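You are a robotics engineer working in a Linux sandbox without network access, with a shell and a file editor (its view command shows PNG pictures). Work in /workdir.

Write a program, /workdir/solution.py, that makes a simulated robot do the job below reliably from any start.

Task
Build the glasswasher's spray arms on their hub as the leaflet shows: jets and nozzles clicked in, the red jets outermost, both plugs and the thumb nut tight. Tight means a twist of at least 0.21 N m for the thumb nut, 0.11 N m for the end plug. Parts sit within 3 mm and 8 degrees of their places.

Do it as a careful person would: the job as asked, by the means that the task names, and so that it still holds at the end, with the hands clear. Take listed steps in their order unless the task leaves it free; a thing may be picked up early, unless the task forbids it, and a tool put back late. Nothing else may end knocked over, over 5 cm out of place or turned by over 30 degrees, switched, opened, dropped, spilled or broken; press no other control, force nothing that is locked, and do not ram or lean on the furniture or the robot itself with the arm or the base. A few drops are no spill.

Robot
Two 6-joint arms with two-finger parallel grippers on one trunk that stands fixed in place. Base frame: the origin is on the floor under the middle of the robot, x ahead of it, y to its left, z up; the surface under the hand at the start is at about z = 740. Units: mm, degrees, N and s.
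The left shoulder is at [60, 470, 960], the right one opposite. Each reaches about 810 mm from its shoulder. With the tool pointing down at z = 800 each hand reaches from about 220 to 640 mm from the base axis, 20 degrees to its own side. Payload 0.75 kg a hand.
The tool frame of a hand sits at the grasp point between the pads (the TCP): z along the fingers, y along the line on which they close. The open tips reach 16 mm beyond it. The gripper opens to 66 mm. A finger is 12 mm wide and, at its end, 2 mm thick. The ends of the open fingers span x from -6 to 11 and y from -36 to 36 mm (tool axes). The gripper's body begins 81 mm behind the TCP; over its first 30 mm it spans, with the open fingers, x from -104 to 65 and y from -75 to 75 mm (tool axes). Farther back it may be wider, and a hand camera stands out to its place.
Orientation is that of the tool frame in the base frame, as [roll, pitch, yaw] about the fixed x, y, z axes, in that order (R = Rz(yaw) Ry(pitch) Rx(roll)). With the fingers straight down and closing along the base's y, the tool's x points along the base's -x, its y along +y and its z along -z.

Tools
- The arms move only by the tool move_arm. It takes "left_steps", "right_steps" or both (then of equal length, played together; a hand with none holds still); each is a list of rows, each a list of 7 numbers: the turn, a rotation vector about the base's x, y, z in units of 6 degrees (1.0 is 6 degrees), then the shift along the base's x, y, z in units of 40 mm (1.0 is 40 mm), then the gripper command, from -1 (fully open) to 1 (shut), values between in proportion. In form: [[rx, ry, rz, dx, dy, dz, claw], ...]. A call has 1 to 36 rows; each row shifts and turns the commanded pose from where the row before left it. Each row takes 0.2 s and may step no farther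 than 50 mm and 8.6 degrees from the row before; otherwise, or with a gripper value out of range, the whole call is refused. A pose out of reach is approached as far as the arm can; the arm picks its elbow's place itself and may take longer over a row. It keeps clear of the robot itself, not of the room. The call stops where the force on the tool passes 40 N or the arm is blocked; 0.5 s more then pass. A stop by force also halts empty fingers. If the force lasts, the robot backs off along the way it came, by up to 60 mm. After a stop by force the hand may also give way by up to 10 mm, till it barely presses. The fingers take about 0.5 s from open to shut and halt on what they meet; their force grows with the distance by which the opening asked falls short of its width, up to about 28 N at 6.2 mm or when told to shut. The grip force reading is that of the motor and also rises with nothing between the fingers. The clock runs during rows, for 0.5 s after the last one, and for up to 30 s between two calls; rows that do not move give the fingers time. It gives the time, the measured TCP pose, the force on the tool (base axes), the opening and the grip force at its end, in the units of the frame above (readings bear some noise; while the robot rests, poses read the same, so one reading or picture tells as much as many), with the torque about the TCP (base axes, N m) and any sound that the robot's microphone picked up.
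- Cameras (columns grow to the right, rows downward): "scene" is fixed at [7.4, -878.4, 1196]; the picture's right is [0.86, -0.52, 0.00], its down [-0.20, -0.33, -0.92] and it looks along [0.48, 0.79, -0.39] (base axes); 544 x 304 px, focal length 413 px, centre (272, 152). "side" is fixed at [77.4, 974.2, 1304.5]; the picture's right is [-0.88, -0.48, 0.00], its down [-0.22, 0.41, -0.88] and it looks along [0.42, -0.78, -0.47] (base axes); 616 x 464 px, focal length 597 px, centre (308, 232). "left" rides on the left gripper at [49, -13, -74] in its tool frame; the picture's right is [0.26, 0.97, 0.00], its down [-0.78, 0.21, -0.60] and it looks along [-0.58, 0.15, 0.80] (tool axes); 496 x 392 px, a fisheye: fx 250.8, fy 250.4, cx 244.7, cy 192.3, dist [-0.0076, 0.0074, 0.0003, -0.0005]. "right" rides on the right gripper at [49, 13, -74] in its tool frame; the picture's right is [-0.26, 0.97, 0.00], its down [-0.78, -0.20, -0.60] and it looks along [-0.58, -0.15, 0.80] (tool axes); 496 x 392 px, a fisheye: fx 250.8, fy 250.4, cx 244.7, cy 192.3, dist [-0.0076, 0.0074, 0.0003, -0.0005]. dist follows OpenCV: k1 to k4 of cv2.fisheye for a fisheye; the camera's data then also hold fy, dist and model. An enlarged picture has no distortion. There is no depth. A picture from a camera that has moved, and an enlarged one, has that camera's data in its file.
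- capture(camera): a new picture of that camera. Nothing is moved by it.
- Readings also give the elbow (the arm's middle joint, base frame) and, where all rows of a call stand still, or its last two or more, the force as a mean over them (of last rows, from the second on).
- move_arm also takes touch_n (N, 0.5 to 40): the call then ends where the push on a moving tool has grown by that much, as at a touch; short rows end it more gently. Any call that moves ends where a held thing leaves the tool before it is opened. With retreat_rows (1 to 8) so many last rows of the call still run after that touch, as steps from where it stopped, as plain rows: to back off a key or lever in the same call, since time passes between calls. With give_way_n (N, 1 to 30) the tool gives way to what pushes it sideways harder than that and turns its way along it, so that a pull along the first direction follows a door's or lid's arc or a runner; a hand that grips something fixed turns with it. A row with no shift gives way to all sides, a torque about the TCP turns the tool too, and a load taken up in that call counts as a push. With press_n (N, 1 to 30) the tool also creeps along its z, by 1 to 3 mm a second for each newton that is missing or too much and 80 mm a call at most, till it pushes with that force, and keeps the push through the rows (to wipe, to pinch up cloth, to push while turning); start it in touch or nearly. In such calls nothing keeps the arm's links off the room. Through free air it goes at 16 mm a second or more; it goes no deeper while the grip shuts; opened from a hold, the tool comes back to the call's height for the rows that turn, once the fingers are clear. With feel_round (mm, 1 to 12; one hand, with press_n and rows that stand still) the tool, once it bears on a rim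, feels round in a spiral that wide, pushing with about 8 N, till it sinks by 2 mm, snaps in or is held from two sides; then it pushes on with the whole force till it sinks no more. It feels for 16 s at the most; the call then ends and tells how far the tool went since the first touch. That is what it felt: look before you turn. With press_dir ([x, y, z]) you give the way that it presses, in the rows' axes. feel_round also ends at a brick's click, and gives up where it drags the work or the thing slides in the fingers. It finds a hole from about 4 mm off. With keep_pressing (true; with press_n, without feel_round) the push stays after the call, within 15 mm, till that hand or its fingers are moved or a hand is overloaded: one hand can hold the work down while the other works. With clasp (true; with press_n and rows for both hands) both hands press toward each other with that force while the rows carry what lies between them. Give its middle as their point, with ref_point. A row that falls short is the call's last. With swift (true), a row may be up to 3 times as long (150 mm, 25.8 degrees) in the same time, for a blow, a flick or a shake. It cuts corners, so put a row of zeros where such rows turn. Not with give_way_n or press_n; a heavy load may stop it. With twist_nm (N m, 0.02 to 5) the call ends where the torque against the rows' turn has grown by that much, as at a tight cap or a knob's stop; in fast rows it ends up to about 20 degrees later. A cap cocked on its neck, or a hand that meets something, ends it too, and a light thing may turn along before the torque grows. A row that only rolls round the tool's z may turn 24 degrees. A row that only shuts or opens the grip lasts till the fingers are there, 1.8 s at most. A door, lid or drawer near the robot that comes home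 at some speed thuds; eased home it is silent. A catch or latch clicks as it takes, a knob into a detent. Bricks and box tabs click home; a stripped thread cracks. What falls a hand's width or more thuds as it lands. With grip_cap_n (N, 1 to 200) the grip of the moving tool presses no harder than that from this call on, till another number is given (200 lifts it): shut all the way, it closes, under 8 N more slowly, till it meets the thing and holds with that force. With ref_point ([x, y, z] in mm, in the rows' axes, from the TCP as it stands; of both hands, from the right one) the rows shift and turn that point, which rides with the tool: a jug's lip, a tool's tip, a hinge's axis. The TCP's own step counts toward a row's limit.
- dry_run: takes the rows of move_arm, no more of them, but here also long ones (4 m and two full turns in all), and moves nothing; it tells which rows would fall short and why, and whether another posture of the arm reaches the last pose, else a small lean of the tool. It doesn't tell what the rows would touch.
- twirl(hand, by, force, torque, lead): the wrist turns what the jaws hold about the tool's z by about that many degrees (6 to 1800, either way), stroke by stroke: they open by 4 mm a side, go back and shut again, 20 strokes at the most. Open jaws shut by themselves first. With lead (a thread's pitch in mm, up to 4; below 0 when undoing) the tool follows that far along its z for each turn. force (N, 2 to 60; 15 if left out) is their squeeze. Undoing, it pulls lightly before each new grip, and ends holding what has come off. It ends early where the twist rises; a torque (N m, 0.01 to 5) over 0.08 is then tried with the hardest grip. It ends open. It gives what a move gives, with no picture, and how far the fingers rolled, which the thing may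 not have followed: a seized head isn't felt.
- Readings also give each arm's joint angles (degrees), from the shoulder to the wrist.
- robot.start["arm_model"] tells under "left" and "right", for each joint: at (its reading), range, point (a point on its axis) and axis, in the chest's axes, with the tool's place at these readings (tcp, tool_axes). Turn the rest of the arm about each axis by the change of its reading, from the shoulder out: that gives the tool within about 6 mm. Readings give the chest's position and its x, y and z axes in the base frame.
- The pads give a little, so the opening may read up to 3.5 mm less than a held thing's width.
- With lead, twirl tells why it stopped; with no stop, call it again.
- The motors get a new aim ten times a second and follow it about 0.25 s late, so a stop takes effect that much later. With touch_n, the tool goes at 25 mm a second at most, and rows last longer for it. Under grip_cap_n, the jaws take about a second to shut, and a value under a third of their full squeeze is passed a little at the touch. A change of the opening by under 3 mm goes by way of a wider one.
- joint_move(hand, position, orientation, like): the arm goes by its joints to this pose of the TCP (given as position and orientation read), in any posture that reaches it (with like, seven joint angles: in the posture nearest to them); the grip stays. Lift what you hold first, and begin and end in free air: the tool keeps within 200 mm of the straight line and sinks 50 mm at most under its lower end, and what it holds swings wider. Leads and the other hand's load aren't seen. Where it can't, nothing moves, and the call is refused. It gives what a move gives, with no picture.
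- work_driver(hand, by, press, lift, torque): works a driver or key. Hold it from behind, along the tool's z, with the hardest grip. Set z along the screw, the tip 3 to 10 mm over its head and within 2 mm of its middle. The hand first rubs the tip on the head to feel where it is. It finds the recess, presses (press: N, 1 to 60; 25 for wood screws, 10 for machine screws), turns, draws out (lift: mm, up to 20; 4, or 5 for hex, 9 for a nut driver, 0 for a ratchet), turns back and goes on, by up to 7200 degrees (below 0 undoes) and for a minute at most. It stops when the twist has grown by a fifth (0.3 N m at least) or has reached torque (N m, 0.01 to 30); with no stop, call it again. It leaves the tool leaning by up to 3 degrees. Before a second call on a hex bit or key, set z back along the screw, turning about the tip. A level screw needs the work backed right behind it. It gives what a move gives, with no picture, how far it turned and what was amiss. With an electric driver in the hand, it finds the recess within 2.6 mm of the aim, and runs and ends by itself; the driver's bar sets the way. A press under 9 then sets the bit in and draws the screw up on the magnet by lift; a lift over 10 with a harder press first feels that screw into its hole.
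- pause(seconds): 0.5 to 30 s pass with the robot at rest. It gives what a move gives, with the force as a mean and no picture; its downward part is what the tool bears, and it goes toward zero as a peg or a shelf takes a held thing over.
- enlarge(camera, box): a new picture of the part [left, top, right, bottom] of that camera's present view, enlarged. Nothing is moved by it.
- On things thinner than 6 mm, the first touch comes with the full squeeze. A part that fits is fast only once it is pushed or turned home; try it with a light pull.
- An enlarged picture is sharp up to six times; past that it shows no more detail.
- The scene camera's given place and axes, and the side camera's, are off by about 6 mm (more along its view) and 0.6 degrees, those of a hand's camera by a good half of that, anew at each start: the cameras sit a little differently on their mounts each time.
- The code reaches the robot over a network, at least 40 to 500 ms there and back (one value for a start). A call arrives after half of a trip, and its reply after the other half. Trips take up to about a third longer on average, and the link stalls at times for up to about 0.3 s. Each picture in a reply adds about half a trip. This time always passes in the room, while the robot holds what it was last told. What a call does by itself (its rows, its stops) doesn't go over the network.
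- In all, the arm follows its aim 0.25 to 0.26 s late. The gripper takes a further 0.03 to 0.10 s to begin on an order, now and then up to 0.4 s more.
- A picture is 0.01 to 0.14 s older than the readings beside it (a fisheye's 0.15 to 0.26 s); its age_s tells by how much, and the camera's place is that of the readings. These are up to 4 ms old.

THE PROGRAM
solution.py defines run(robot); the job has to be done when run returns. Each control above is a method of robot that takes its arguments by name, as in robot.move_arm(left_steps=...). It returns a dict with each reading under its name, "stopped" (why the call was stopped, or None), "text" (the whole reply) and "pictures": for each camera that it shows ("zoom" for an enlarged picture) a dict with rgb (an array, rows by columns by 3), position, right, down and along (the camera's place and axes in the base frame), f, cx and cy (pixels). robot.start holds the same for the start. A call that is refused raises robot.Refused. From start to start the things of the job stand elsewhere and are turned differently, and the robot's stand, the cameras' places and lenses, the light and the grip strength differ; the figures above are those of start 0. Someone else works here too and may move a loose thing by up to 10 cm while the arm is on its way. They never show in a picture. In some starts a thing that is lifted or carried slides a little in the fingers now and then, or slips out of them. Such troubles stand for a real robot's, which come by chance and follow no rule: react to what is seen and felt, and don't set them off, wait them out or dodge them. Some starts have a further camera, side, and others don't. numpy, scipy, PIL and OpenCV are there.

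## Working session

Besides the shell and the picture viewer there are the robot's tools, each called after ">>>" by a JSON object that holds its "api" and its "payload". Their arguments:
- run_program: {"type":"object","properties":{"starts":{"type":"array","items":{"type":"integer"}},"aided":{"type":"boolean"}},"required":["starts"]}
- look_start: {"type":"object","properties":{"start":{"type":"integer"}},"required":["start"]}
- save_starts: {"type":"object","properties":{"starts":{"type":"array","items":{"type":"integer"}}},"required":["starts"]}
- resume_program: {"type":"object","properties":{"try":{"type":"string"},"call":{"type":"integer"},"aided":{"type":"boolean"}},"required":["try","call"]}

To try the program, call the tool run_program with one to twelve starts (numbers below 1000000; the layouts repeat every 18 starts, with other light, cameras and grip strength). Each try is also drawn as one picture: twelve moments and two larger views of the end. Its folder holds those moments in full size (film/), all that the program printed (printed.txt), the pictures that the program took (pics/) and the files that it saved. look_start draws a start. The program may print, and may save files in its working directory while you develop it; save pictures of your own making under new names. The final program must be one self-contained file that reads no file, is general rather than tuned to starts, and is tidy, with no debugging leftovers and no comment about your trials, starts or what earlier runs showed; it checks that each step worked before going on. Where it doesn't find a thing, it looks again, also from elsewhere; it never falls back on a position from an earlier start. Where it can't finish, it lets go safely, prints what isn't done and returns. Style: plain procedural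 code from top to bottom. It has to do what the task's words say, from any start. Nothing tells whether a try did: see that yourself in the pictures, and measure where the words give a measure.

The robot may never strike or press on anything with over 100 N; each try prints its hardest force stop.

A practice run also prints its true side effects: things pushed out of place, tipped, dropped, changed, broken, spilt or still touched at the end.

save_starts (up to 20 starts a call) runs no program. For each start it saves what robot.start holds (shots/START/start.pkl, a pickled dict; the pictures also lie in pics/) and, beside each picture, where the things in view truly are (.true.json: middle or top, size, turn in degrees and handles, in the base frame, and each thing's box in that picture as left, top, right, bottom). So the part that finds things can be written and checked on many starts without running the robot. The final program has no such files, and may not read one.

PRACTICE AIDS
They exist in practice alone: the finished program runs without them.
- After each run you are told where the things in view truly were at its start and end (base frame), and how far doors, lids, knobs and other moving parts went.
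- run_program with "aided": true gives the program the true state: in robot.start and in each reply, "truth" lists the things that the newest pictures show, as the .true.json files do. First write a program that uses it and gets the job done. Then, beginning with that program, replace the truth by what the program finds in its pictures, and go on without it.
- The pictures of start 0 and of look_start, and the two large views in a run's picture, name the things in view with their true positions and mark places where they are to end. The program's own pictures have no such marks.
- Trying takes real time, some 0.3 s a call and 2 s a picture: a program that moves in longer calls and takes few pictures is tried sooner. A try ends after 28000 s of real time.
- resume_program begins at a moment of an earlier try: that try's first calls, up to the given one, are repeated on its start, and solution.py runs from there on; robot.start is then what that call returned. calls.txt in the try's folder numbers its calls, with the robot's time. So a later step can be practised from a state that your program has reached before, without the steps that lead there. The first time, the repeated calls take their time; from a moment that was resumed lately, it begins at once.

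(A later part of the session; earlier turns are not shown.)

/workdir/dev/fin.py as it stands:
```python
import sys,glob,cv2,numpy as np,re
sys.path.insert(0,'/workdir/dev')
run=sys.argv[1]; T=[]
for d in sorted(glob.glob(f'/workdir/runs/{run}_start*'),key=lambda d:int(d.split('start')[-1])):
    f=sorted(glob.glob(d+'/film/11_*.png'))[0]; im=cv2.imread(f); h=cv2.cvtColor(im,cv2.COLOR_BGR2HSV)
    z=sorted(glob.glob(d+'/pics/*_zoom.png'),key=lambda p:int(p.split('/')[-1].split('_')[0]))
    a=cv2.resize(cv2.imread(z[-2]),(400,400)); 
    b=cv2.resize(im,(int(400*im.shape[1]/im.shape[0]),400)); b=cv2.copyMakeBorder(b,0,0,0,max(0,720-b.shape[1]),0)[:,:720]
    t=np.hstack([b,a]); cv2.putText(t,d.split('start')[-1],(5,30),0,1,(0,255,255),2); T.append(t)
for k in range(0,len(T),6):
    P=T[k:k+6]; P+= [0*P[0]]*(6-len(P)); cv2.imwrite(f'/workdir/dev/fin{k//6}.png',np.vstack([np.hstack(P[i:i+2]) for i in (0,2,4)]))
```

View /workdir/dev/fin0.png

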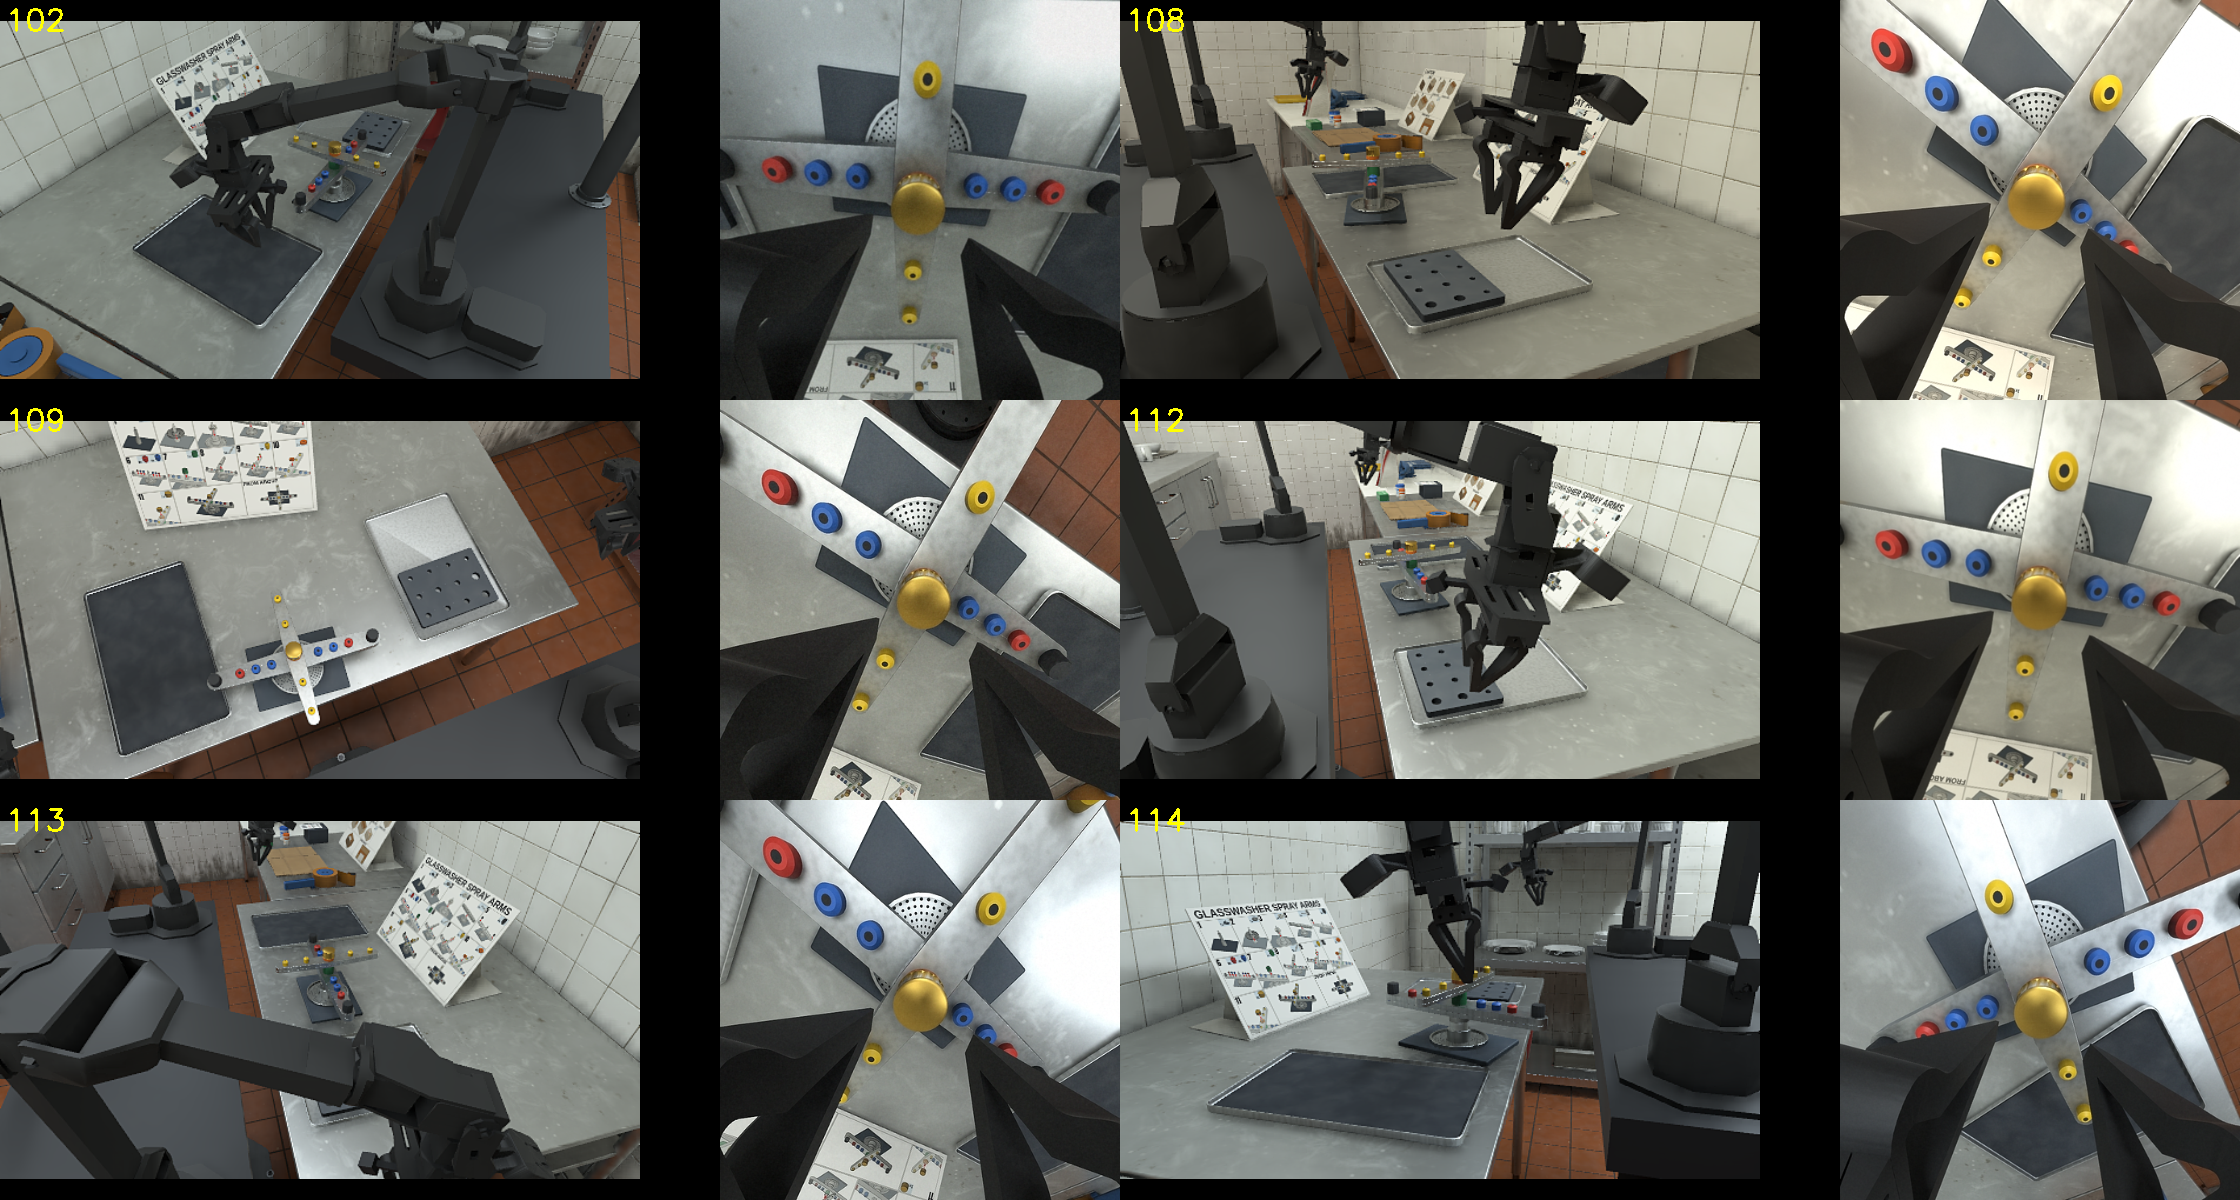

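View /workdir/dev/fin1.png

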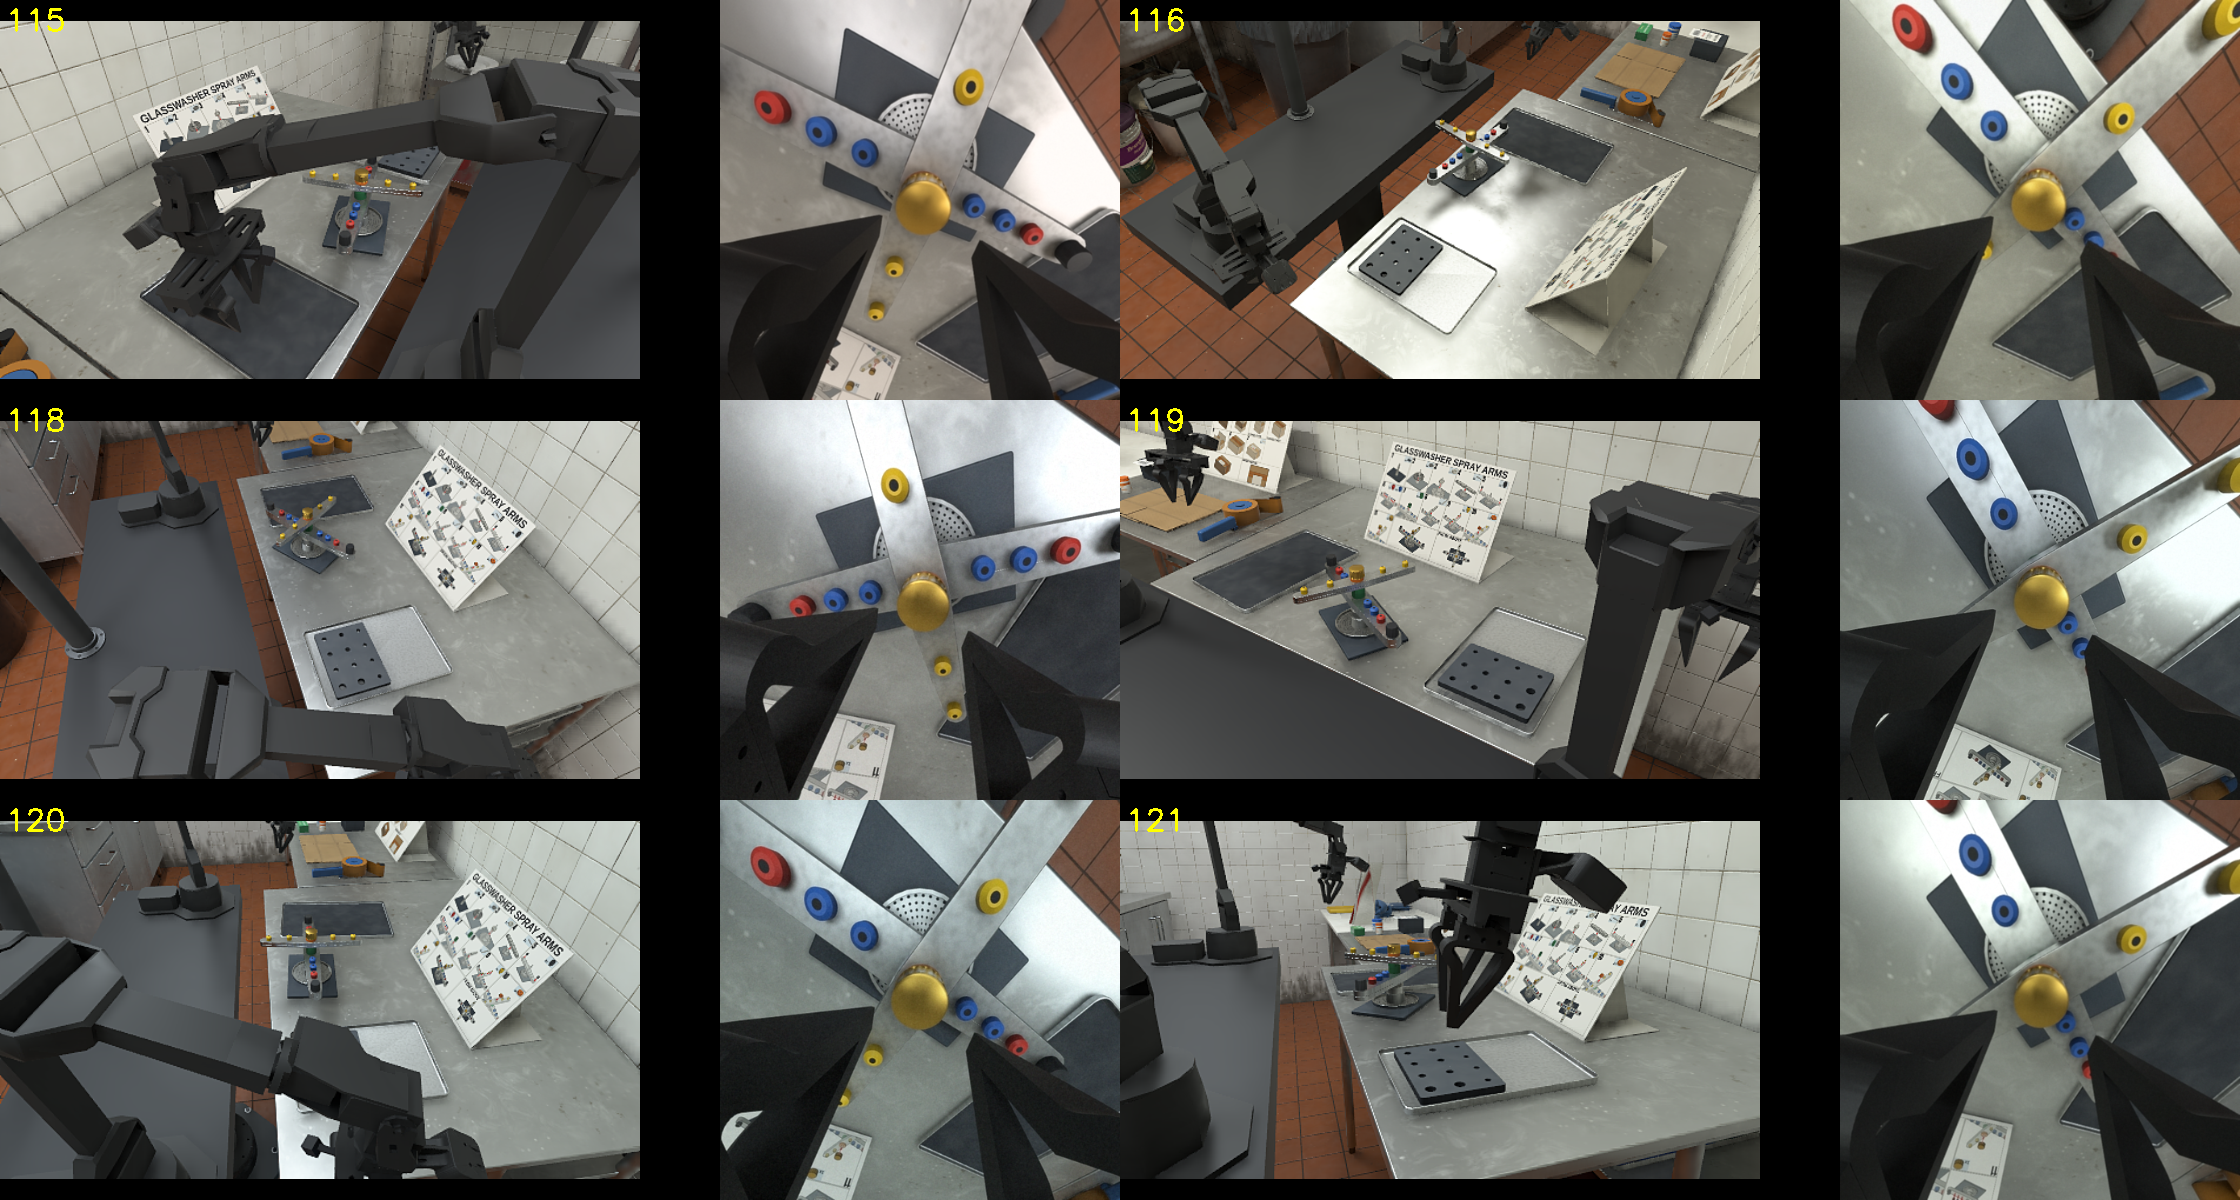

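>>> {"api": "run_program", "payload": {"starts": [122,123,124,125,126,127,128,129,130,131,132,133]}}

```text
start 122: the program ran to its end; ended at 1710 s after 961 calls; force stops 0; side effects: none; picture: runs/042_start122/film.png
truly, at the start (base frame, mm): spray arm hub middle [534.0, 27.0, 816.0], turned 4.0 degrees; scrap screen middle [555.0, -420.0, 757.0], turned -90.0 degrees; bearing ring middle [601.0, 450.0, 746.0], turned -108.0 degrees; wash arm middle [515.0, 189.0, 759.0], turned 0.0 degrees; spacer sleeve middle [663.0, 336.0, 761.0], turned 112.0 degrees; rinse arm middle [515.0, 264.0, 756.0], turned -90.0 degrees; thrust washer middle [315.0, 94.0, 744.0], turned -156.0 degrees; thumb nut middle [320.0, -581.0, 750.0], turned -144.0 degrees; wash jet middle [394.0, -13.0, 751.0], turned -83.0 degrees; wash jet middle [633.0, -134.0, 751.0], turned -116.0 degrees; wash jet middle [374.0, -275.0, 756.0], turned 9.0 degrees; wash jet middle [567.0, -177.0, 751.0], turned 50.0 degrees; drive jet middle [648.0, -222.0, 751.0], turned -136.0 degrees; drive jet middle [273.0, -418.0, 751.0], turned 52.0 degrees; end plug middle [366.0, -223.0, 756.0], turned 122.0 degrees; end plug middle [276.0, -362.0, 756.0], turned -47.0 degrees
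truly, at the end (base frame, mm): spray arm hub middle [392.0, -116.0, 816.0], turned 4.0 degrees; scrap screen middle [392.0, -117.0, 766.0], turned -45.0 degrees; bearing ring middle [392.0, -116.0, 801.0], turned -139.0 degrees; wash arm middle [392.0, -116.0, 818.0], turned 1.0 degrees; spacer sleeve middle [392.0, -116.0, 842.0], turned 62.0 degrees; rinse arm middle [392.0, -116.0, 863.0], turned -176.0 degrees; thrust washer middle [392.0, -117.0, 875.0], turned 175.0 degrees; thumb nut middle [392.0, -116.0, 889.0], turned -70.0 degrees; wash jet middle [440.0, -115.0, 831.0], turned -112.0 degrees; wash jet middle [472.0, -114.0, 831.0], turned -151.0 degrees; wash jet middle [344.0, -117.0, 831.0], turned -26.0 degrees; wash jet middle [312.0, -118.0, 831.0], turned 49.0 degrees; drive jet middle [504.0, -114.0, 831.0], turned -122.0 degrees; drive jet middle [280.0, -119.0, 831.0], turned 107.0 degrees; end plug middle [230.0, -120.0, 835.0], turned 163.0 degrees; end plug middle [554.0, -112.0, 835.0], turned -136.0 degrees
The spray arms are built.

start 123: the program ran to its end; ended at 1383 s after 821 calls; force stops 0; side effects: none; picture: runs/042_start123/film.png
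truly, at the start (base frame, mm): spray arm hub middle [448.0, -51.0, 816.0], turned -162.0 degrees; scrap screen middle [547.0, -433.0, 757.0], turned 8.0 degrees; bearing ring middle [488.0, 86.0, 746.0], turned 178.0 degrees; wash arm middle [494.0, 265.0, 759.0], turned 6.0 degrees; spacer sleeve middle [407.0, 92.0, 753.0], turned 102.0 degrees; rinse arm middle [486.0, 339.0, 756.0], turned -84.0 degrees; thrust washer middle [344.0, 413.0, 752.0], turned 87.0 degrees; thumb nut middle [649.0, -74.0, 750.0], turned -16.0 degrees; wash jet middle [445.0, -277.0, 756.0], turned 158.0 degrees; wash jet middle [592.0, -220.0, 751.0], turned -107.0 degrees; wash jet middle [287.0, -372.0, 751.0], turned -1.0 degrees; wash jet middle [596.0, -142.0, 751.0], turned 15.0 degrees; drive jet middle [458.0, -227.0, 751.0], turned 65.0 degrees; drive jet middle [572.0, -549.0, 751.0], turned -121.0 degrees; end plug middle [386.0, -188.0, 756.0], turned 129.0 degrees; end plug middle [662.0, -354.0, 756.0], turned -34.0 degrees
truly, at the end (base frame, mm): spray arm hub middle [391.0, 88.0, 816.0], turned -159.0 degrees; scrap screen middle [391.0, 88.0, 766.0], turned 114.0 degrees; bearing ring middle [391.0, 88.0, 801.0], turned 177.0 degrees; wash arm middle [391.0, 88.0, 818.0], turned 24.0 degrees; spacer sleeve middle [391.0, 88.0, 842.0], turned 99.0 degrees; rinse arm middle [391.0, 88.0, 863.0], turned -159.0 degrees; thrust washer middle [391.0, 88.0, 875.0], turned 89.0 degrees; thumb nut middle [391.0, 88.0, 889.0], turned 18.0 degrees; wash jet middle [464.0, 120.0, 831.0], turned 156.0 degrees; wash jet middle [347.0, 69.0, 831.0], turned -66.0 degrees; wash jet middle [435.0, 107.0, 831.0], turned -163.0 degrees; wash jet middle [317.0, 56.0, 831.0],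 turned 39.0 degrees; drive jet middle [493.0, 132.0, 831.0], turned 63.0 degrees; drive jet middle [288.0, 43.0, 831.0], turned -42.0 degrees; end plug middle [242.0, 23.0, 835.0], turned -177.0 degrees; end plug middle [539.0, 152.0, 835.0], turned 14.0 degrees
The spray arms are built.

start 124: the program ran to its end; ended at 1680 s after 959 calls; force stops 0; side effects: none; picture: runs/042_start124/film.png
truly, at the start (base frame, mm): spray arm hub middle [471.0, -297.0, 816.0], turned -119.0 degrees; scrap screen middle [555.0, -620.0, 757.0], turned -90.0 degrees; bearing ring middle [436.0, -8.0, 754.0], turned 172.0 degrees; wash arm middle [516.0, -104.0, 751.0], turned -173.0 degrees; spacer sleeve middle [389.0, 240.0, 753.0], turned -44.0 degrees; rinse arm middle [465.0, 89.0, 756.0], turned -90.0 degrees; thrust washer middle [609.0, 261.0, 744.0], turned -128.0 degrees; thumb nut middle [593.0, -500.0, 754.0], turned -71.0 degrees; wash jet middle [640.0, -493.0, 751.0], turned 138.0 degrees; wash jet middle [348.0, -782.0, 751.0], turned 101.0 degrees; wash jet middle [559.0, -446.0, 751.0], turned 154.0 degrees; wash jet middle [518.0, -726.0, 751.0], turned -13.0 degrees; drive jet middle [427.0, -453.0, 751.0], turned -111.0 degrees; drive jet middle [433.0, -730.0, 751.0], turned -74.0 degrees; end plug middle [284.0, -372.0, 756.0], turned -118.0 degrees; end plug middle [281.0, -430.0, 756.0], turned 164.0 degrees
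truly, at the end (base frame, mm): spray arm hub middle [471.0, -297.0, 816.0], turned -119.0 degrees; scrap screen middle [471.0, -297.0, 766.0], turned -40.0 degrees; bearing ring middle [470.0, -297.0, 801.0], turned 160.0 degrees; wash arm middle [471.0, -297.0, 818.0], turned -119.0 degrees; spacer sleeve middle [470.0, -297.0, 842.0], turned -100.0 degrees; rinse arm middle [471.0, -297.0, 863.0], turned -119.0 degrees; thrust washer middle [470.0, -297.0, 875.0], turned 115.0 degrees; thumb nut middle [471.0, -297.0, 889.0], turned -48.0 degrees; wash jet middle [432.0, -367.0, 831.0], turned 159.0 degrees; wash jet middle [494.0, -255.0, 831.0], turned -179.0 degrees; wash jet middle [510.0, -227.0, 831.0], turned -152.0 degrees; wash jet middle [447.0, -339.0, 831.0], turned 42.0 degrees; drive jet middle [525.0, -199.0, 831.0], turned 4.0 degrees; drive jet middle [416.0, -395.0, 831.0], turned -22.0 degrees; end plug middle [392.0, -439.0, 835.0], turned -123.0 degrees; end plug middle [549.0, -156.0, 835.0], turned -98.0 degrees
The spray arms are built.

start 125: the program ran to its end; ended at 1523 s after 915 calls; force stops 0; side effects: none; picture: runs/042_start125/film.png
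truly, at the start (base frame, mm): spray arm hub middle [562.0, -186.0, 816.0], turned 109.0 degrees; scrap screen middle [555.0, -520.0, 757.0], turned -90.0 degrees; bearing ring middle [484.0, 20.0, 746.0], turned 43.0 degrees; wash arm middle [490.0, 115.0, 759.0], turned 0.0 degrees; spacer sleeve middle [461.0, 354.0, 753.0], turned 129.0 degrees; rinse arm middle [490.0, 190.0, 756.0], turned -90.0 degrees; thrust washer middle [523.0, 365.0, 744.0], turned 32.0 degrees; thumb nut middle [403.0, -656.0, 750.0], turned 59.0 degrees; wash jet middle [422.0, -320.0, 751.0], turned -167.0 degrees; wash jet middle [484.0, -378.0, 755.0], turned 109.0 degrees; wash jet middle [556.0, -632.0, 751.0], turned -39.0 degrees; wash jet middle [592.0, -409.0, 755.0], turned -153.0 degrees; drive jet middle [312.0, -185.0, 751.0], turned -105.0 degrees; drive jet middle [381.0, -327.0, 751.0], turned -116.0 degrees; end plug middle [329.0, -324.0, 756.0], turned -4.0 degrees; end plug middle [475.0, -656.0, 756.0], turned -84.0 degrees
truly, at the end (base frame, mm): spray arm hub middle [504.0, -222.0, 816.0], turned 111.0 degrees; scrap screen middle [504.0, -222.0, 766.0], turned -62.0 degrees; bearing ring middle [503.0, -222.0, 801.0], turned 44.0 degrees; wash arm middle [503.0, -222.0, 818.0], turned 109.0 degrees; spacer sleeve middle [503.0, -222.0, 842.0], turned 77.0 degrees; rinse arm middle [503.0, -222.0, 863.0], turned 110.0 degrees; thrust washer middle [503.0, -222.0, 875.0], turned -102.0 degrees; thumb nut middle [504.0, -222.0, 889.0], turned 114.0 degrees; wash jet middle [530.0, -297.0, 831.0], turned -159.0 degrees; wash jet middle [477.0, -146.0, 831.0], turned 156.0 degrees; wash jet middle [519.0, -267.0, 831.0], turned -1.0 degrees; wash jet middle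 [487.0, -177.0, 831.0], turned -147.0 degrees; drive jet middle [541.0, -328.0, 831.0], turned -132.0 degrees; drive jet middle [466.0, -116.0, 831.0], turned -100.0 degrees; end plug middle [450.0, -69.0, 835.0], turned 33.0 degrees; rinse nozzle middle [560.0, -201.0, 873.0], turned 106.0 degrees
The spray arms are built.

start 126: the program ran to its end; ended at 1556 s after 936 calls; force stops 0; side effects: none; picture: runs/042_start126/film.png
truly, at the start (base frame, mm): spray arm hub middle [501.0, 114.0, 816.0], turned 77.0 degrees; scrap screen middle [551.0, -278.0, 757.0], turned -90.0 degrees; bearing ring middle [695.0, 560.0, 746.0], turned -22.0 degrees; wash arm middle [509.0, 306.0, 759.0], turned -1.0 degrees; spacer sleeve middle [344.0, 477.0, 761.0], turned -119.0 degrees; rinse arm middle [511.0, 381.0, 756.0], turned -91.0 degrees; thrust washer middle [339.0, 149.0, 744.0], turned 96.0 degrees; thumb nut middle [268.0, -390.0, 750.0], turned 133.0 degrees; wash jet middle [581.0, -59.0, 751.0], turned 150.0 degrees; wash jet middle [322.0, -77.0, 751.0], turned -138.0 degrees; wash jet middle [276.0, 37.0, 751.0], turned 13.0 degrees; wash jet middle [321.0, 4.0, 751.0], turned 120.0 degrees; drive jet middle [481.0, -471.0, 751.0], turned -5.0 degrees; drive jet middle [599.0, -106.0, 751.0], turned -171.0 degrees; end plug middle [414.0, -117.0, 756.0], turned 150.0 degrees; end plug middle [522.0, -437.0, 756.0], turned 15.0 degrees
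truly, at the end (base frame, mm): spray arm hub middle [452.0, 126.0, 816.0], turned 75.0 degrees; scrap screen middle [452.0, 126.0, 766.0], turned -110.0 degrees; bearing ring middle [452.0, 126.0, 801.0], turned -79.0 degrees; wash arm middle [452.0, 127.0, 818.0], turned -105.0 degrees; spacer sleeve middle [451.0, 126.0, 842.0], turned -155.0 degrees; rinse arm middle [452.0, 127.0, 863.0], turned -105.0 degrees; thrust washer middle [451.0, 126.0, 875.0], turned -159.0 degrees; thumb nut middle [452.0, 126.0, 889.0], turned 61.0 degrees; wash jet middle [473.0, 204.0, 831.0], turned 158.0 degrees; wash jet middle [431.0, 49.0, 831.0], turned -147.0 degrees; wash jet middle [465.0, 173.0, 831.0], turned 53.0 degrees; wash jet middle [439.0, 80.0, 831.0], turned 158.0 degrees; drive jet middle [422.0, 19.0, 831.0], turned 16.0 degrees; drive jet middle [482.0, 235.0, 831.0], turned -85.0 degrees; end plug middle [409.0, -30.0, 835.0], turned 171.0 degrees; end plug middle [495.0, 283.0, 835.0], turned 143.0 degrees
The spray arms are built.

start 127: the program ran to its end; ended at 1731 s after 969 calls; force stops 0; side effects: none; picture: runs/042_start127/film.png
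truly, at the start (base frame, mm): spray arm hub middle [545.0, 0.0, 816.0], turned -90.0 degrees; scrap screen middle [605.0, -370.0, 757.0], turned -90.0 degrees; bearing ring middle [623.0, 162.0, 746.0], turned 68.0 degrees; wash arm middle [540.0, 265.0, 759.0], turned 0.0 degrees; spacer sleeve middle [539.0, 140.0, 753.0], turned -57.0 degrees; rinse arm middle [540.0, 340.0, 756.0], turned -90.0 degrees; thrust washer middle [339.0, 200.0, 744.0], turned 75.0 degrees; thumb nut middle [582.0, -507.0, 750.0], turned 11.0 degrees; wash jet middle [367.0, -259.0, 755.0], turned 58.0 degrees; wash jet middle [432.0, -148.0, 751.0], turned 72.0 degrees; wash jet middle [337.0, -393.0, 751.0], turned 15.0 degrees; wash jet middle [367.0, -309.0, 755.0], turned 89.0 degrees; drive jet middle [575.0, -191.0, 751.0], turned -94.0 degrees; drive jet middle [379.0, -44.0, 751.0], turned 122.0 degrees; end plug middle [525.0, -183.0, 756.0], turned 77.0 degrees; end plug middle [546.0, -271.0, 760.0], turned -11.0 degrees
truly, at the end (base frame, mm): spray arm hub middle [397.0, 51.0, 816.0], turned -95.0 degrees; scrap screen middle [397.0, 51.0, 766.0], turned -63.0 degrees; bearing ring middle [397.0, 51.0, 801.0], turned 20.0 degrees; wash arm middle [397.0, 51.0, 818.0], turned -97.0 degrees; spacer sleeve middle [397.0, 51.0, 842.0], turned -78.0 degrees; rinse arm middle [397.0, 51.0, 863.0], turned -93.0 degrees; thrust washer middle [396.0, 51.0, 875.0], turned -140.0 degrees; thumb nut middle [397.0, 51.0, 889.0], turned 144.0 degrees; wash jet middle [407.0, 130.0, 831.0], turned -142.0 degrees; wash jet middle [391.0, 3.0, 831.0], turned 82.0 degrees; wash jet middle [403.0, 99.0, 831.0], turned 157.0 degrees; wash jet middle [387.0, -28.0, 831.0], turned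 141.0 degrees; drive jet middle [411.0, 162.0, 831.0], turned -144.0 degrees; drive jet middle [383.0, -60.0, 831.0], turned 115.0 degrees; end plug middle [417.0, 212.0, 835.0], turned 82.0 degrees; end plug middle [376.0, -110.0, 835.0], turned 29.0 degrees
The spray arms are built.

start 128: the program ran to its end; ended at 1544 s after 884 calls; force stops 0; side effects: none; picture: runs/042_start128/film.png
truly, at the start (base frame, mm): spray arm hub middle [557.0, -203.0, 816.0], turned 8.0 degrees; scrap screen middle [555.0, -520.0, 757.0], turned -90.0 degrees; bearing ring middle [465.0, 20.0, 746.0], turned -133.0 degrees; wash arm middle [490.0, 115.0, 759.0], turned 0.0 degrees; spacer sleeve middle [574.0, 253.0, 761.0], turned 111.0 degrees; rinse arm middle [490.0, 190.0, 756.0], turned -90.0 degrees; thrust washer middle [392.0, 352.0, 744.0], turned 5.0 degrees; thumb nut middle [358.0, -336.0, 750.0], turned 18.0 degrees; wash jet middle [663.0, -351.0, 751.0], turned -156.0 degrees; wash jet middle [316.0, -114.0, 751.0], turned -143.0 degrees; wash jet middle [287.0, -400.0, 751.0], turned 2.0 degrees; wash jet middle [362.0, -667.0, 751.0], turned -152.0 degrees; drive jet middle [643.0, -402.0, 751.0], turned -15.0 degrees; drive jet middle [549.0, -334.0, 751.0], turned 127.0 degrees; end plug middle [316.0, -648.0, 756.0], turned 168.0 degrees; end plug middle [495.0, -404.0, 760.0], turned -77.0 degrees
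truly, at the end (base frame, mm): spray arm hub middle [400.0, -228.0, 816.0], turned 13.0 degrees; scrap screen middle [400.0, -229.0, 766.0], turned -30.0 degrees; bearing ring middle [400.0, -228.0, 801.0], turned -108.0 degrees; wash arm middle [400.0, -229.0, 818.0], turned 10.0 degrees; spacer sleeve middle [400.0, -229.0, 842.0], turned 48.0 degrees; rinse arm middle [400.0, -229.0, 863.0], turned 13.0 degrees; thrust washer middle [399.0, -229.0, 875.0], turned -143.0 degrees; thumb nut middle [400.0, -228.0, 889.0], turned 84.0 degrees; wash jet middle [478.0, -215.0, 831.0], turned -134.0 degrees; wash jet middle [352.0, -237.0, 831.0], turned -152.0 degrees; wash jet middle [321.0, -242.0, 831.0], turned 29.0 degrees; wash jet middle [447.0, -220.0, 831.0], turned -82.0 degrees; drive jet middle [510.0, -209.0, 831.0], turned 14.0 degrees; drive jet middle [289.0, -248.0, 831.0], turned 160.0 degrees; end plug middle [559.0, -201.0, 835.0], turned -110.0 degrees; end plug middle [240.0, -257.0, 835.0], turned -26.0 degrees
The spray arms are built.

start 129: the program ran to its end; ended at 1653 s after 844 calls; force stops 0; side effects: none; picture: runs/042_start129/film.png
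truly, at the start (base frame, mm): spray arm hub middle [457.0, 28.0, 816.0], turned -83.0 degrees; scrap screen middle [555.0, -320.0, 757.0], turned -90.0 degrees; bearing ring middle [526.0, 448.0, 754.0], turned 5.0 degrees; wash arm middle [490.0, 315.0, 759.0], turned 0.0 degrees; spacer sleeve middle [565.0, 181.0, 753.0], turned -173.0 degrees; rinse arm middle [479.0, 596.0, 748.0], turned 90.0 degrees; thrust washer middle [634.0, 374.0, 752.0], turned -97.0 degrees; thumb nut middle [635.0, 63.0, 750.0], turned -61.0 degrees; wash jet middle [532.0, -417.0, 749.0], turned 133.0 degrees; wash jet middle [671.0, -273.0, 751.0], turned 140.0 degrees; wash jet middle [523.0, -129.0, 751.0], turned -150.0 degrees; wash jet middle [281.0, -341.0, 751.0], turned 102.0 degrees; drive jet middle [438.0, -439.0, 751.0], turned 24.0 degrees; drive jet middle [421.0, -132.0, 751.0], turned 73.0 degrees; end plug middle [294.0, -101.0, 756.0], turned 71.0 degrees; end plug middle [312.0, -186.0, 760.0], turned -100.0 degrees
truly, at the end (base frame, mm): spray arm hub middle [423.0, 64.0, 816.0], turned -79.0 degrees; scrap screen middle [422.0, 64.0, 766.0], turned 9.0 degrees; bearing ring middle [422.0, 64.0, 801.0], turned -88.0 degrees; wash arm middle [422.0, 64.0, 818.0], turned -81.0 degrees; spacer sleeve middle [423.0, 64.0, 842.0], turned 163.0 degrees; rinse arm middle [422.0, 64.0, 863.0], turned 101.0 degrees; thrust washer middle [422.0, 65.0, 875.0], turned -135.0 degrees; thumb nut middle [423.0, 64.0, 889.0], turned -87.0 degrees; wash jet middle [410.0, 143.0, 831.0], turned -37.0 degrees; wash jet middle [415.0, 112.0, 831.0], turned 173.0 degrees; wash jet middle [430.0, 17.0, 831.0], turned 176.0 degrees; wash jet middle [435.0, -15.0, 831.0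], turned 12.0 degrees; drive jet middle [404.0, 175.0, 831.0], turned 105.0 degrees; drive jet middle [440.0, -46.0, 831.0], turned 77.0 degrees; end plug middle [448.0, -96.0, 835.0], turned 68.0 degrees; end plug middle [397.0, 224.0, 835.0], turned -110.0 degrees
The spray arms are built.

start 130: the program ran to its end; ended at 1537 s after 878 calls; force stops 0; side effects: none; picture: runs/042_start130/film.png
truly, at the start (base frame, mm): spray arm hub middle [501.0, 55.0, 816.0], turned -92.0 degrees; scrap screen middle [555.0, -320.0, 757.0], turned -90.0 degrees; bearing ring middle [667.0, 342.0, 754.0], turned -31.0 degrees; wash arm middle [645.0, 62.0, 751.0], turned -89.0 degrees; spacer sleeve middle [400.0, 353.0, 761.0], turned 5.0 degrees; rinse arm middle [479.0, 509.0, 756.0], turned 81.0 degrees; thrust washer middle [345.0, 129.0, 744.0], turned -180.0 degrees; thumb nut middle [405.0, -117.0, 750.0], turned 36.0 degrees; wash jet middle [599.0, -206.0, 755.0], turned 126.0 degrees; wash jet middle [331.0, 7.0, 751.0], turned 123.0 degrees; wash jet middle [335.0, -77.0, 751.0], turned -13.0 degrees; wash jet middle [398.0, 53.0, 751.0], turned 64.0 degrees; drive jet middle [382.0, 6.0, 751.0], turned 116.0 degrees; drive jet middle [271.0, -335.0, 751.0], turned -29.0 degrees; end plug middle [277.0, -405.0, 756.0], turned -52.0 degrees; end plug middle [352.0, -132.0, 752.0], turned -170.0 degrees
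truly, at the end (base frame, mm): spray arm hub middle [398.0, 96.0, 816.0], turned -84.0 degrees; scrap screen middle [398.0, 96.0, 766.0], turned -90.0 degrees; bearing ring middle [398.0, 97.0, 801.0], turned -66.0 degrees; wash arm middle [398.0, 96.0, 818.0], turned -85.0 degrees; spacer sleeve middle [398.0, 96.0, 842.0], turned -30.0 degrees; rinse arm middle [398.0, 97.0, 863.0], turned 98.0 degrees; thrust washer middle [397.0, 97.0, 875.0], turned 179.0 degrees; thumb nut middle [398.0, 96.0, 889.0], turned 15.0 degrees; wash jet middle [391.0, 176.0, 831.0], turned -177.0 degrees; wash jet middle [394.0, 144.0, 831.0], turned 140.0 degrees; wash jet middle [405.0, 17.0, 831.0], turned -21.0 degrees; wash jet middle [402.0, 49.0, 831.0], turned 55.0 degrees; drive jet middle [407.0, -15.0, 831.0], turned 124.0 degrees; drive jet middle [388.0, 208.0, 831.0], turned 52.0 degrees; end plug middle [412.0, -65.0, 835.0], turned 1.0 degrees; end plug middle [384.0, 258.0, 835.0], turned -63.0 degrees
The spray arms are built.

start 131: the program ran to its end; ended at 1452 s after 933 calls; force stops 0; side effects: none; picture: runs/042_start131/film.png
truly, at the start (base frame, mm): spray arm hub middle [435.0, 169.0, 816.0], turned 91.0 degrees; scrap screen middle [555.0, -220.0, 757.0], turned -90.0 degrees; bearing ring middle [619.0, 569.0, 754.0], turned 165.0 degrees; wash arm middle [651.0, 160.0, 751.0], turned -95.0 degrees; spacer sleeve middle [356.0, 327.0, 753.0], turned -36.0 degrees; rinse arm middle [488.0, 507.0, 756.0], turned -90.0 degrees; thrust washer middle [660.0, 495.0, 752.0], turned 118.0 degrees; thumb nut middle [574.0, 45.0, 750.0], turned 148.0 degrees; wash jet middle [583.0, 108.0, 751.0], turned -20.0 degrees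; wash jet middle [516.0, -130.0, 755.0], turned 156.0 degrees; wash jet middle [483.0, -355.0, 751.0], turned 109.0 degrees; wash jet middle [305.0, -331.0, 751.0], turned 82.0 degrees; drive jet middle [312.0, 61.0, 751.0], turned 167.0 degrees; drive jet middle [314.0, -212.0, 755.0], turned -41.0 degrees; end plug middle [347.0, -1.0, 756.0], turned 113.0 degrees; end plug middle [286.0, -105.0, 756.0], turned 34.0 degrees
truly, at the end (base frame, mm): spray arm hub middle [447.0, 104.0, 816.0], turned 90.0 degrees; scrap screen middle [447.0, 104.0, 766.0], turned -23.0 degrees; bearing ring middle [447.0, 104.0, 801.0], turned 105.0 degrees; wash arm middle [446.0, 104.0, 818.0], turned -91.0 degrees; spacer sleeve middle [447.0, 104.0, 842.0], turned -67.0 degrees; rinse arm middle [446.0, 104.0, 863.0], turned -90.0 degrees; thrust washer middle [446.0, 104.0, 875.0], turned 76.0 degrees; thumb nut middle [447.0, 104.0, 889.0], turned 82.0 degrees; wash jet middle [445.0, 56.0, 831.0], turned -27.0 degrees; wash jet middle [448.0, 152.0, 831.0], turned -160.0 degrees; wash jet middle [444.0, 24.0, 831.0], turned 102.0 degrees; wash jet middle [448.0, 184.0, 831.0], turned -174.0 degrees; drive jet middle [444.0, -8.0, 831.0], turned 159.0 degrees; drive jet middle [449.0, 216.0, 831.0], turned 46.0 degrees; end plug middle [442.0, -58.0, 835.0], turned 112.0 degrees; end plug middle [451.0, 266.0, 835.0], turned 92.0 degrees
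The spray arms are built.

start 132: the program ran to its end; ended at 1806 s after 943 calls; force stops 0; side effects: none; picture: runs/042_start132/film.png
truly, at the start (base frame, mm): spray arm hub middle [565.0, 150.0, 816.0], turned -23.0 degrees; scrap screen middle [605.0, -270.0, 757.0], turned -90.0 degrees; bearing ring middle [544.0, 511.0, 754.0], turned 7.0 degrees; wash arm middle [540.0, 365.0, 759.0], turned 0.0 degrees; spacer sleeve middle [583.0, 602.0, 753.0], turned -107.0 degrees; rinse arm middle [540.0, 440.0, 756.0], turned -90.0 degrees; thrust washer middle [432.0, 496.0, 752.0], turned -47.0 degrees; thumb nut middle [670.0, -79.0, 750.0], turned 98.0 degrees; wash jet middle [515.0, 6.0, 751.0], turned -133.0 degrees; wash jet middle [365.0, -241.0, 753.0], turned 75.0 degrees; wash jet middle [412.0, -60.0, 751.0], turned 59.0 degrees; wash jet middle [451.0, -72.0, 751.0], turned 75.0 degrees; drive jet middle [338.0, -285.0, 751.0], turned -31.0 degrees; drive jet middle [341.0, 14.0, 751.0], turned 146.0 degrees; end plug middle [383.0, -410.0, 756.0], turned 83.0 degrees; end plug middle [741.0, -212.0, 756.0], turned -145.0 degrees
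truly, at the end (base frame, mm): spray arm hub middle [432.0, 190.0, 816.0], turned -18.0 degrees; scrap screen middle [431.0, 191.0, 766.0], turned -35.0 degrees; bearing ring middle [431.0, 190.0, 801.0], turned -29.0 degrees; wash arm middle [431.0, 190.0, 818.0], turned -19.0 degrees; spacer sleeve middle [432.0, 191.0, 842.0], turned -153.0 degrees; rinse arm middle [431.0, 190.0, 863.0], turned 162.0 degrees; thrust washer middle [431.0, 191.0, 875.0], turned -81.0 degrees; thumb nut middle [432.0, 190.0, 889.0], turned 125.0 degrees; wash jet middle [477.0, 175.0, 831.0], turned -109.0 degrees; wash jet middle [356.0, 217.0, 831.0], turned -166.0 degrees; wash jet middle [507.0, 164.0, 831.0], turned 64.0 degrees; wash jet middle [386.0, 206.0, 831.0], turned 122.0 degrees; drive jet middle [326.0, 227.0, 831.0], turned 59.0 degrees; drive jet middle [537.0, 154.0, 831.0], turned 175.0 degrees; end plug middle [584.0, 137.0, 835.0], turned -163.0 degrees; end plug middle [278.0, 243.0, 835.0], turned -154.0 degrees
The spray arms are built.

start 133: the program ran to its end; ended at 1477 s after 892 calls; force stops 0; side effects: none; picture: runs/042_start133/film.png
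truly, at the start (base frame, mm): spray arm hub middle [564.0, 45.0, 816.0], turned -73.0 degrees; scrap screen middle [543.0, -309.0, 757.0], turned -8.0 degrees; bearing ring middle [561.0, 218.0, 746.0], turned -145.0 degrees; wash arm middle [473.0, 346.0, 759.0], turned -4.0 degrees; spacer sleeve middle [336.0, 170.0, 753.0], turned 46.0 degrees; rinse arm middle [477.0, 421.0, 756.0], turned -94.0 degrees; thrust washer middle [462.0, 202.0, 744.0], turned 135.0 degrees; thumb nut middle [316.0, -123.0, 750.0], turned -158.0 degrees; wash jet middle [673.0, -185.0, 751.0], turned -128.0 degrees; wash jet middle [591.0, -185.0, 755.0], turned 13.0 degrees; wash jet middle [469.0, -177.0, 756.0], turned 78.0 degrees; wash jet middle [346.0, 107.0, 751.0], turned -133.0 degrees; drive jet middle [420.0, -419.0, 751.0], turned 108.0 degrees; drive jet middle [540.0, -136.0, 751.0], turned 130.0 degrees; end plug middle [407.0, -131.0, 756.0], turned -91.0 degrees; end plug middle [355.0, -49.0, 756.0], turned -159.0 degrees
truly, at the end (base frame, mm): spray arm hub middle [395.0, 91.0, 816.0], turned -74.0 degrees; scrap screen middle [395.0, 91.0, 766.0], turned -10.0 degrees; bearing ring middle [395.0, 91.0, 801.0], turned -175.0 degrees; wash arm middle [395.0, 91.0, 818.0], turned -75.0 degrees; spacer sleeve middle [395.0, 91.0, 842.0], turned 55.0 degrees; rinse arm middle [395.0, 91.0, 863.0], turned -73.0 degrees; thrust washer middle [396.0, 91.0, 875.0], turned -91.0 degrees; thumb nut middle [395.0, 91.0, 889.0], turned -137.0 degrees; wash jet middle [375.0, 168.0, 831.0], turned -78.0 degrees; wash jet middle [383.0, 138.0, 831.0], turned -14.0 degrees; wash jet middle [416.0, 14.0, 831.0], turned 71.0 degrees; wash jet middle [408.0, 45.0, 831.0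], turned -135.0 degrees; drive jet middle [366.0, 199.0, 831.0], turned -147.0 degrees; drive jet middle [425.0, -17.0, 831.0], turned 146.0 degrees; end plug middle [353.0, 248.0, 835.0], turned -40.0 degrees; end plug middle [438.0, -65.0, 835.0], turned -151.0 degrees
The spray arms are built.
```

```bash
cd /workdir; python3 dev/fin.py 042; for d in runs/042_start*; do echo $d $(grep -c -i "snap" $d/calls.txt) $(grep -c -i -E "pop" $d/calls.txt) $(grep -c -i -E "thud" $d/calls.txt) $(grep -c -i -E "crack" $d/calls.txt) $(grep -c -i -E "blocked" $d/calls.txt); done; ls runs/042_start122; head -5 runs/042_start122/calls.txt | cut -c1-300; grep -n "def clean" -A40 dev/ld.py
```

```text
runs/042_start122 0 0 0 0 0
runs/042_start123 0 0 0 0 0
runs/042_start124 0 0 0 0 0
runs/042_start125 0 0 0 0 0
runs/042_start126 0 0 0 0 0
runs/042_start127 0 0 0 0 0
runs/042_start128 0 0 0 0 0
runs/042_start129 0 0 0 0 0
runs/042_start130 0 0 0 0 0
runs/042_start131 0 0 0 0 0
runs/042_start132 0 0 0 0 0
runs/042_start133 0 0 0 0 0
calls.txt
film
film.png
pics
printed.txt
solution.py
1 0.9 s joint_move
2 1.9 s joint_move
3 6.0 s move_arm
4 6.3 s capture
5 6.7 s capture
73:def clean(run):
74-    "views of a clean run, by picture number; the calibration and first survey are done anew"
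75-    load('sv0'); D=f'/workdir/runs/{run}/pics/'; V={}
76-    world.hub,world.loose,world.fitted,world.done,world.missed,world.setbacks,world.last_held=None,[],{},set(),[],[],{}
77-    for f in sorted(os.listdir(D),key=lambda f:int(f.split('_')[0])):
78-        n,cam=f[:-4].split('_')[:2]
79-        if not f.endswith('png') or cam not in('left','right','zoom') or n=='000': continue
80-        p=json.load(open(D+f[:-3]+'json')); p['rgb']=cv2.imread(D+f)[:,:,::-1].copy(); p['position']=np.array(p['position'])
81-        v=Record(rgb=p['rgb'],lens=lens_of(p),opening=66.,number=int(n),pic=p,cam=cam); V[int(n)]=v
82-        if cam!='zoom': assign(v,world.hands[cam=='right'])
83-    for h in world.hands: h.lens=next(v.lens for v in V.values() if v.cam==h.name); h.offset=np.zeros(6); h.mount=h.given_mount
84-    first=[v for v in V.values() if v.cam!='zoom'][:22]
85-    world.leaflet=find_leaflet(calibrate(first)); world.room=[new_thing("ground",[0,0,TABLE]),new_thing("crossbar",[60,0,TABLE]),world.leaflet]
86-    balance_colours(first)
87-    for v in V.values():
88-        if v.cam!='zoom': locate_view(v)
89-    return V,first
90-def assign(v,h,opening=None):
91-    axes=camera_axes(v.pic)@h.given_mount[1].T; v.hand=h; v.joints=joints_of(h,v.pic['position']-axes@h.given_mount[0],axes); locate_view(v)
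92-    if opening is not None: v.opening=opening
93-    for k in('usable','field'): vars(v).pop(k,None)
94-    return v
```

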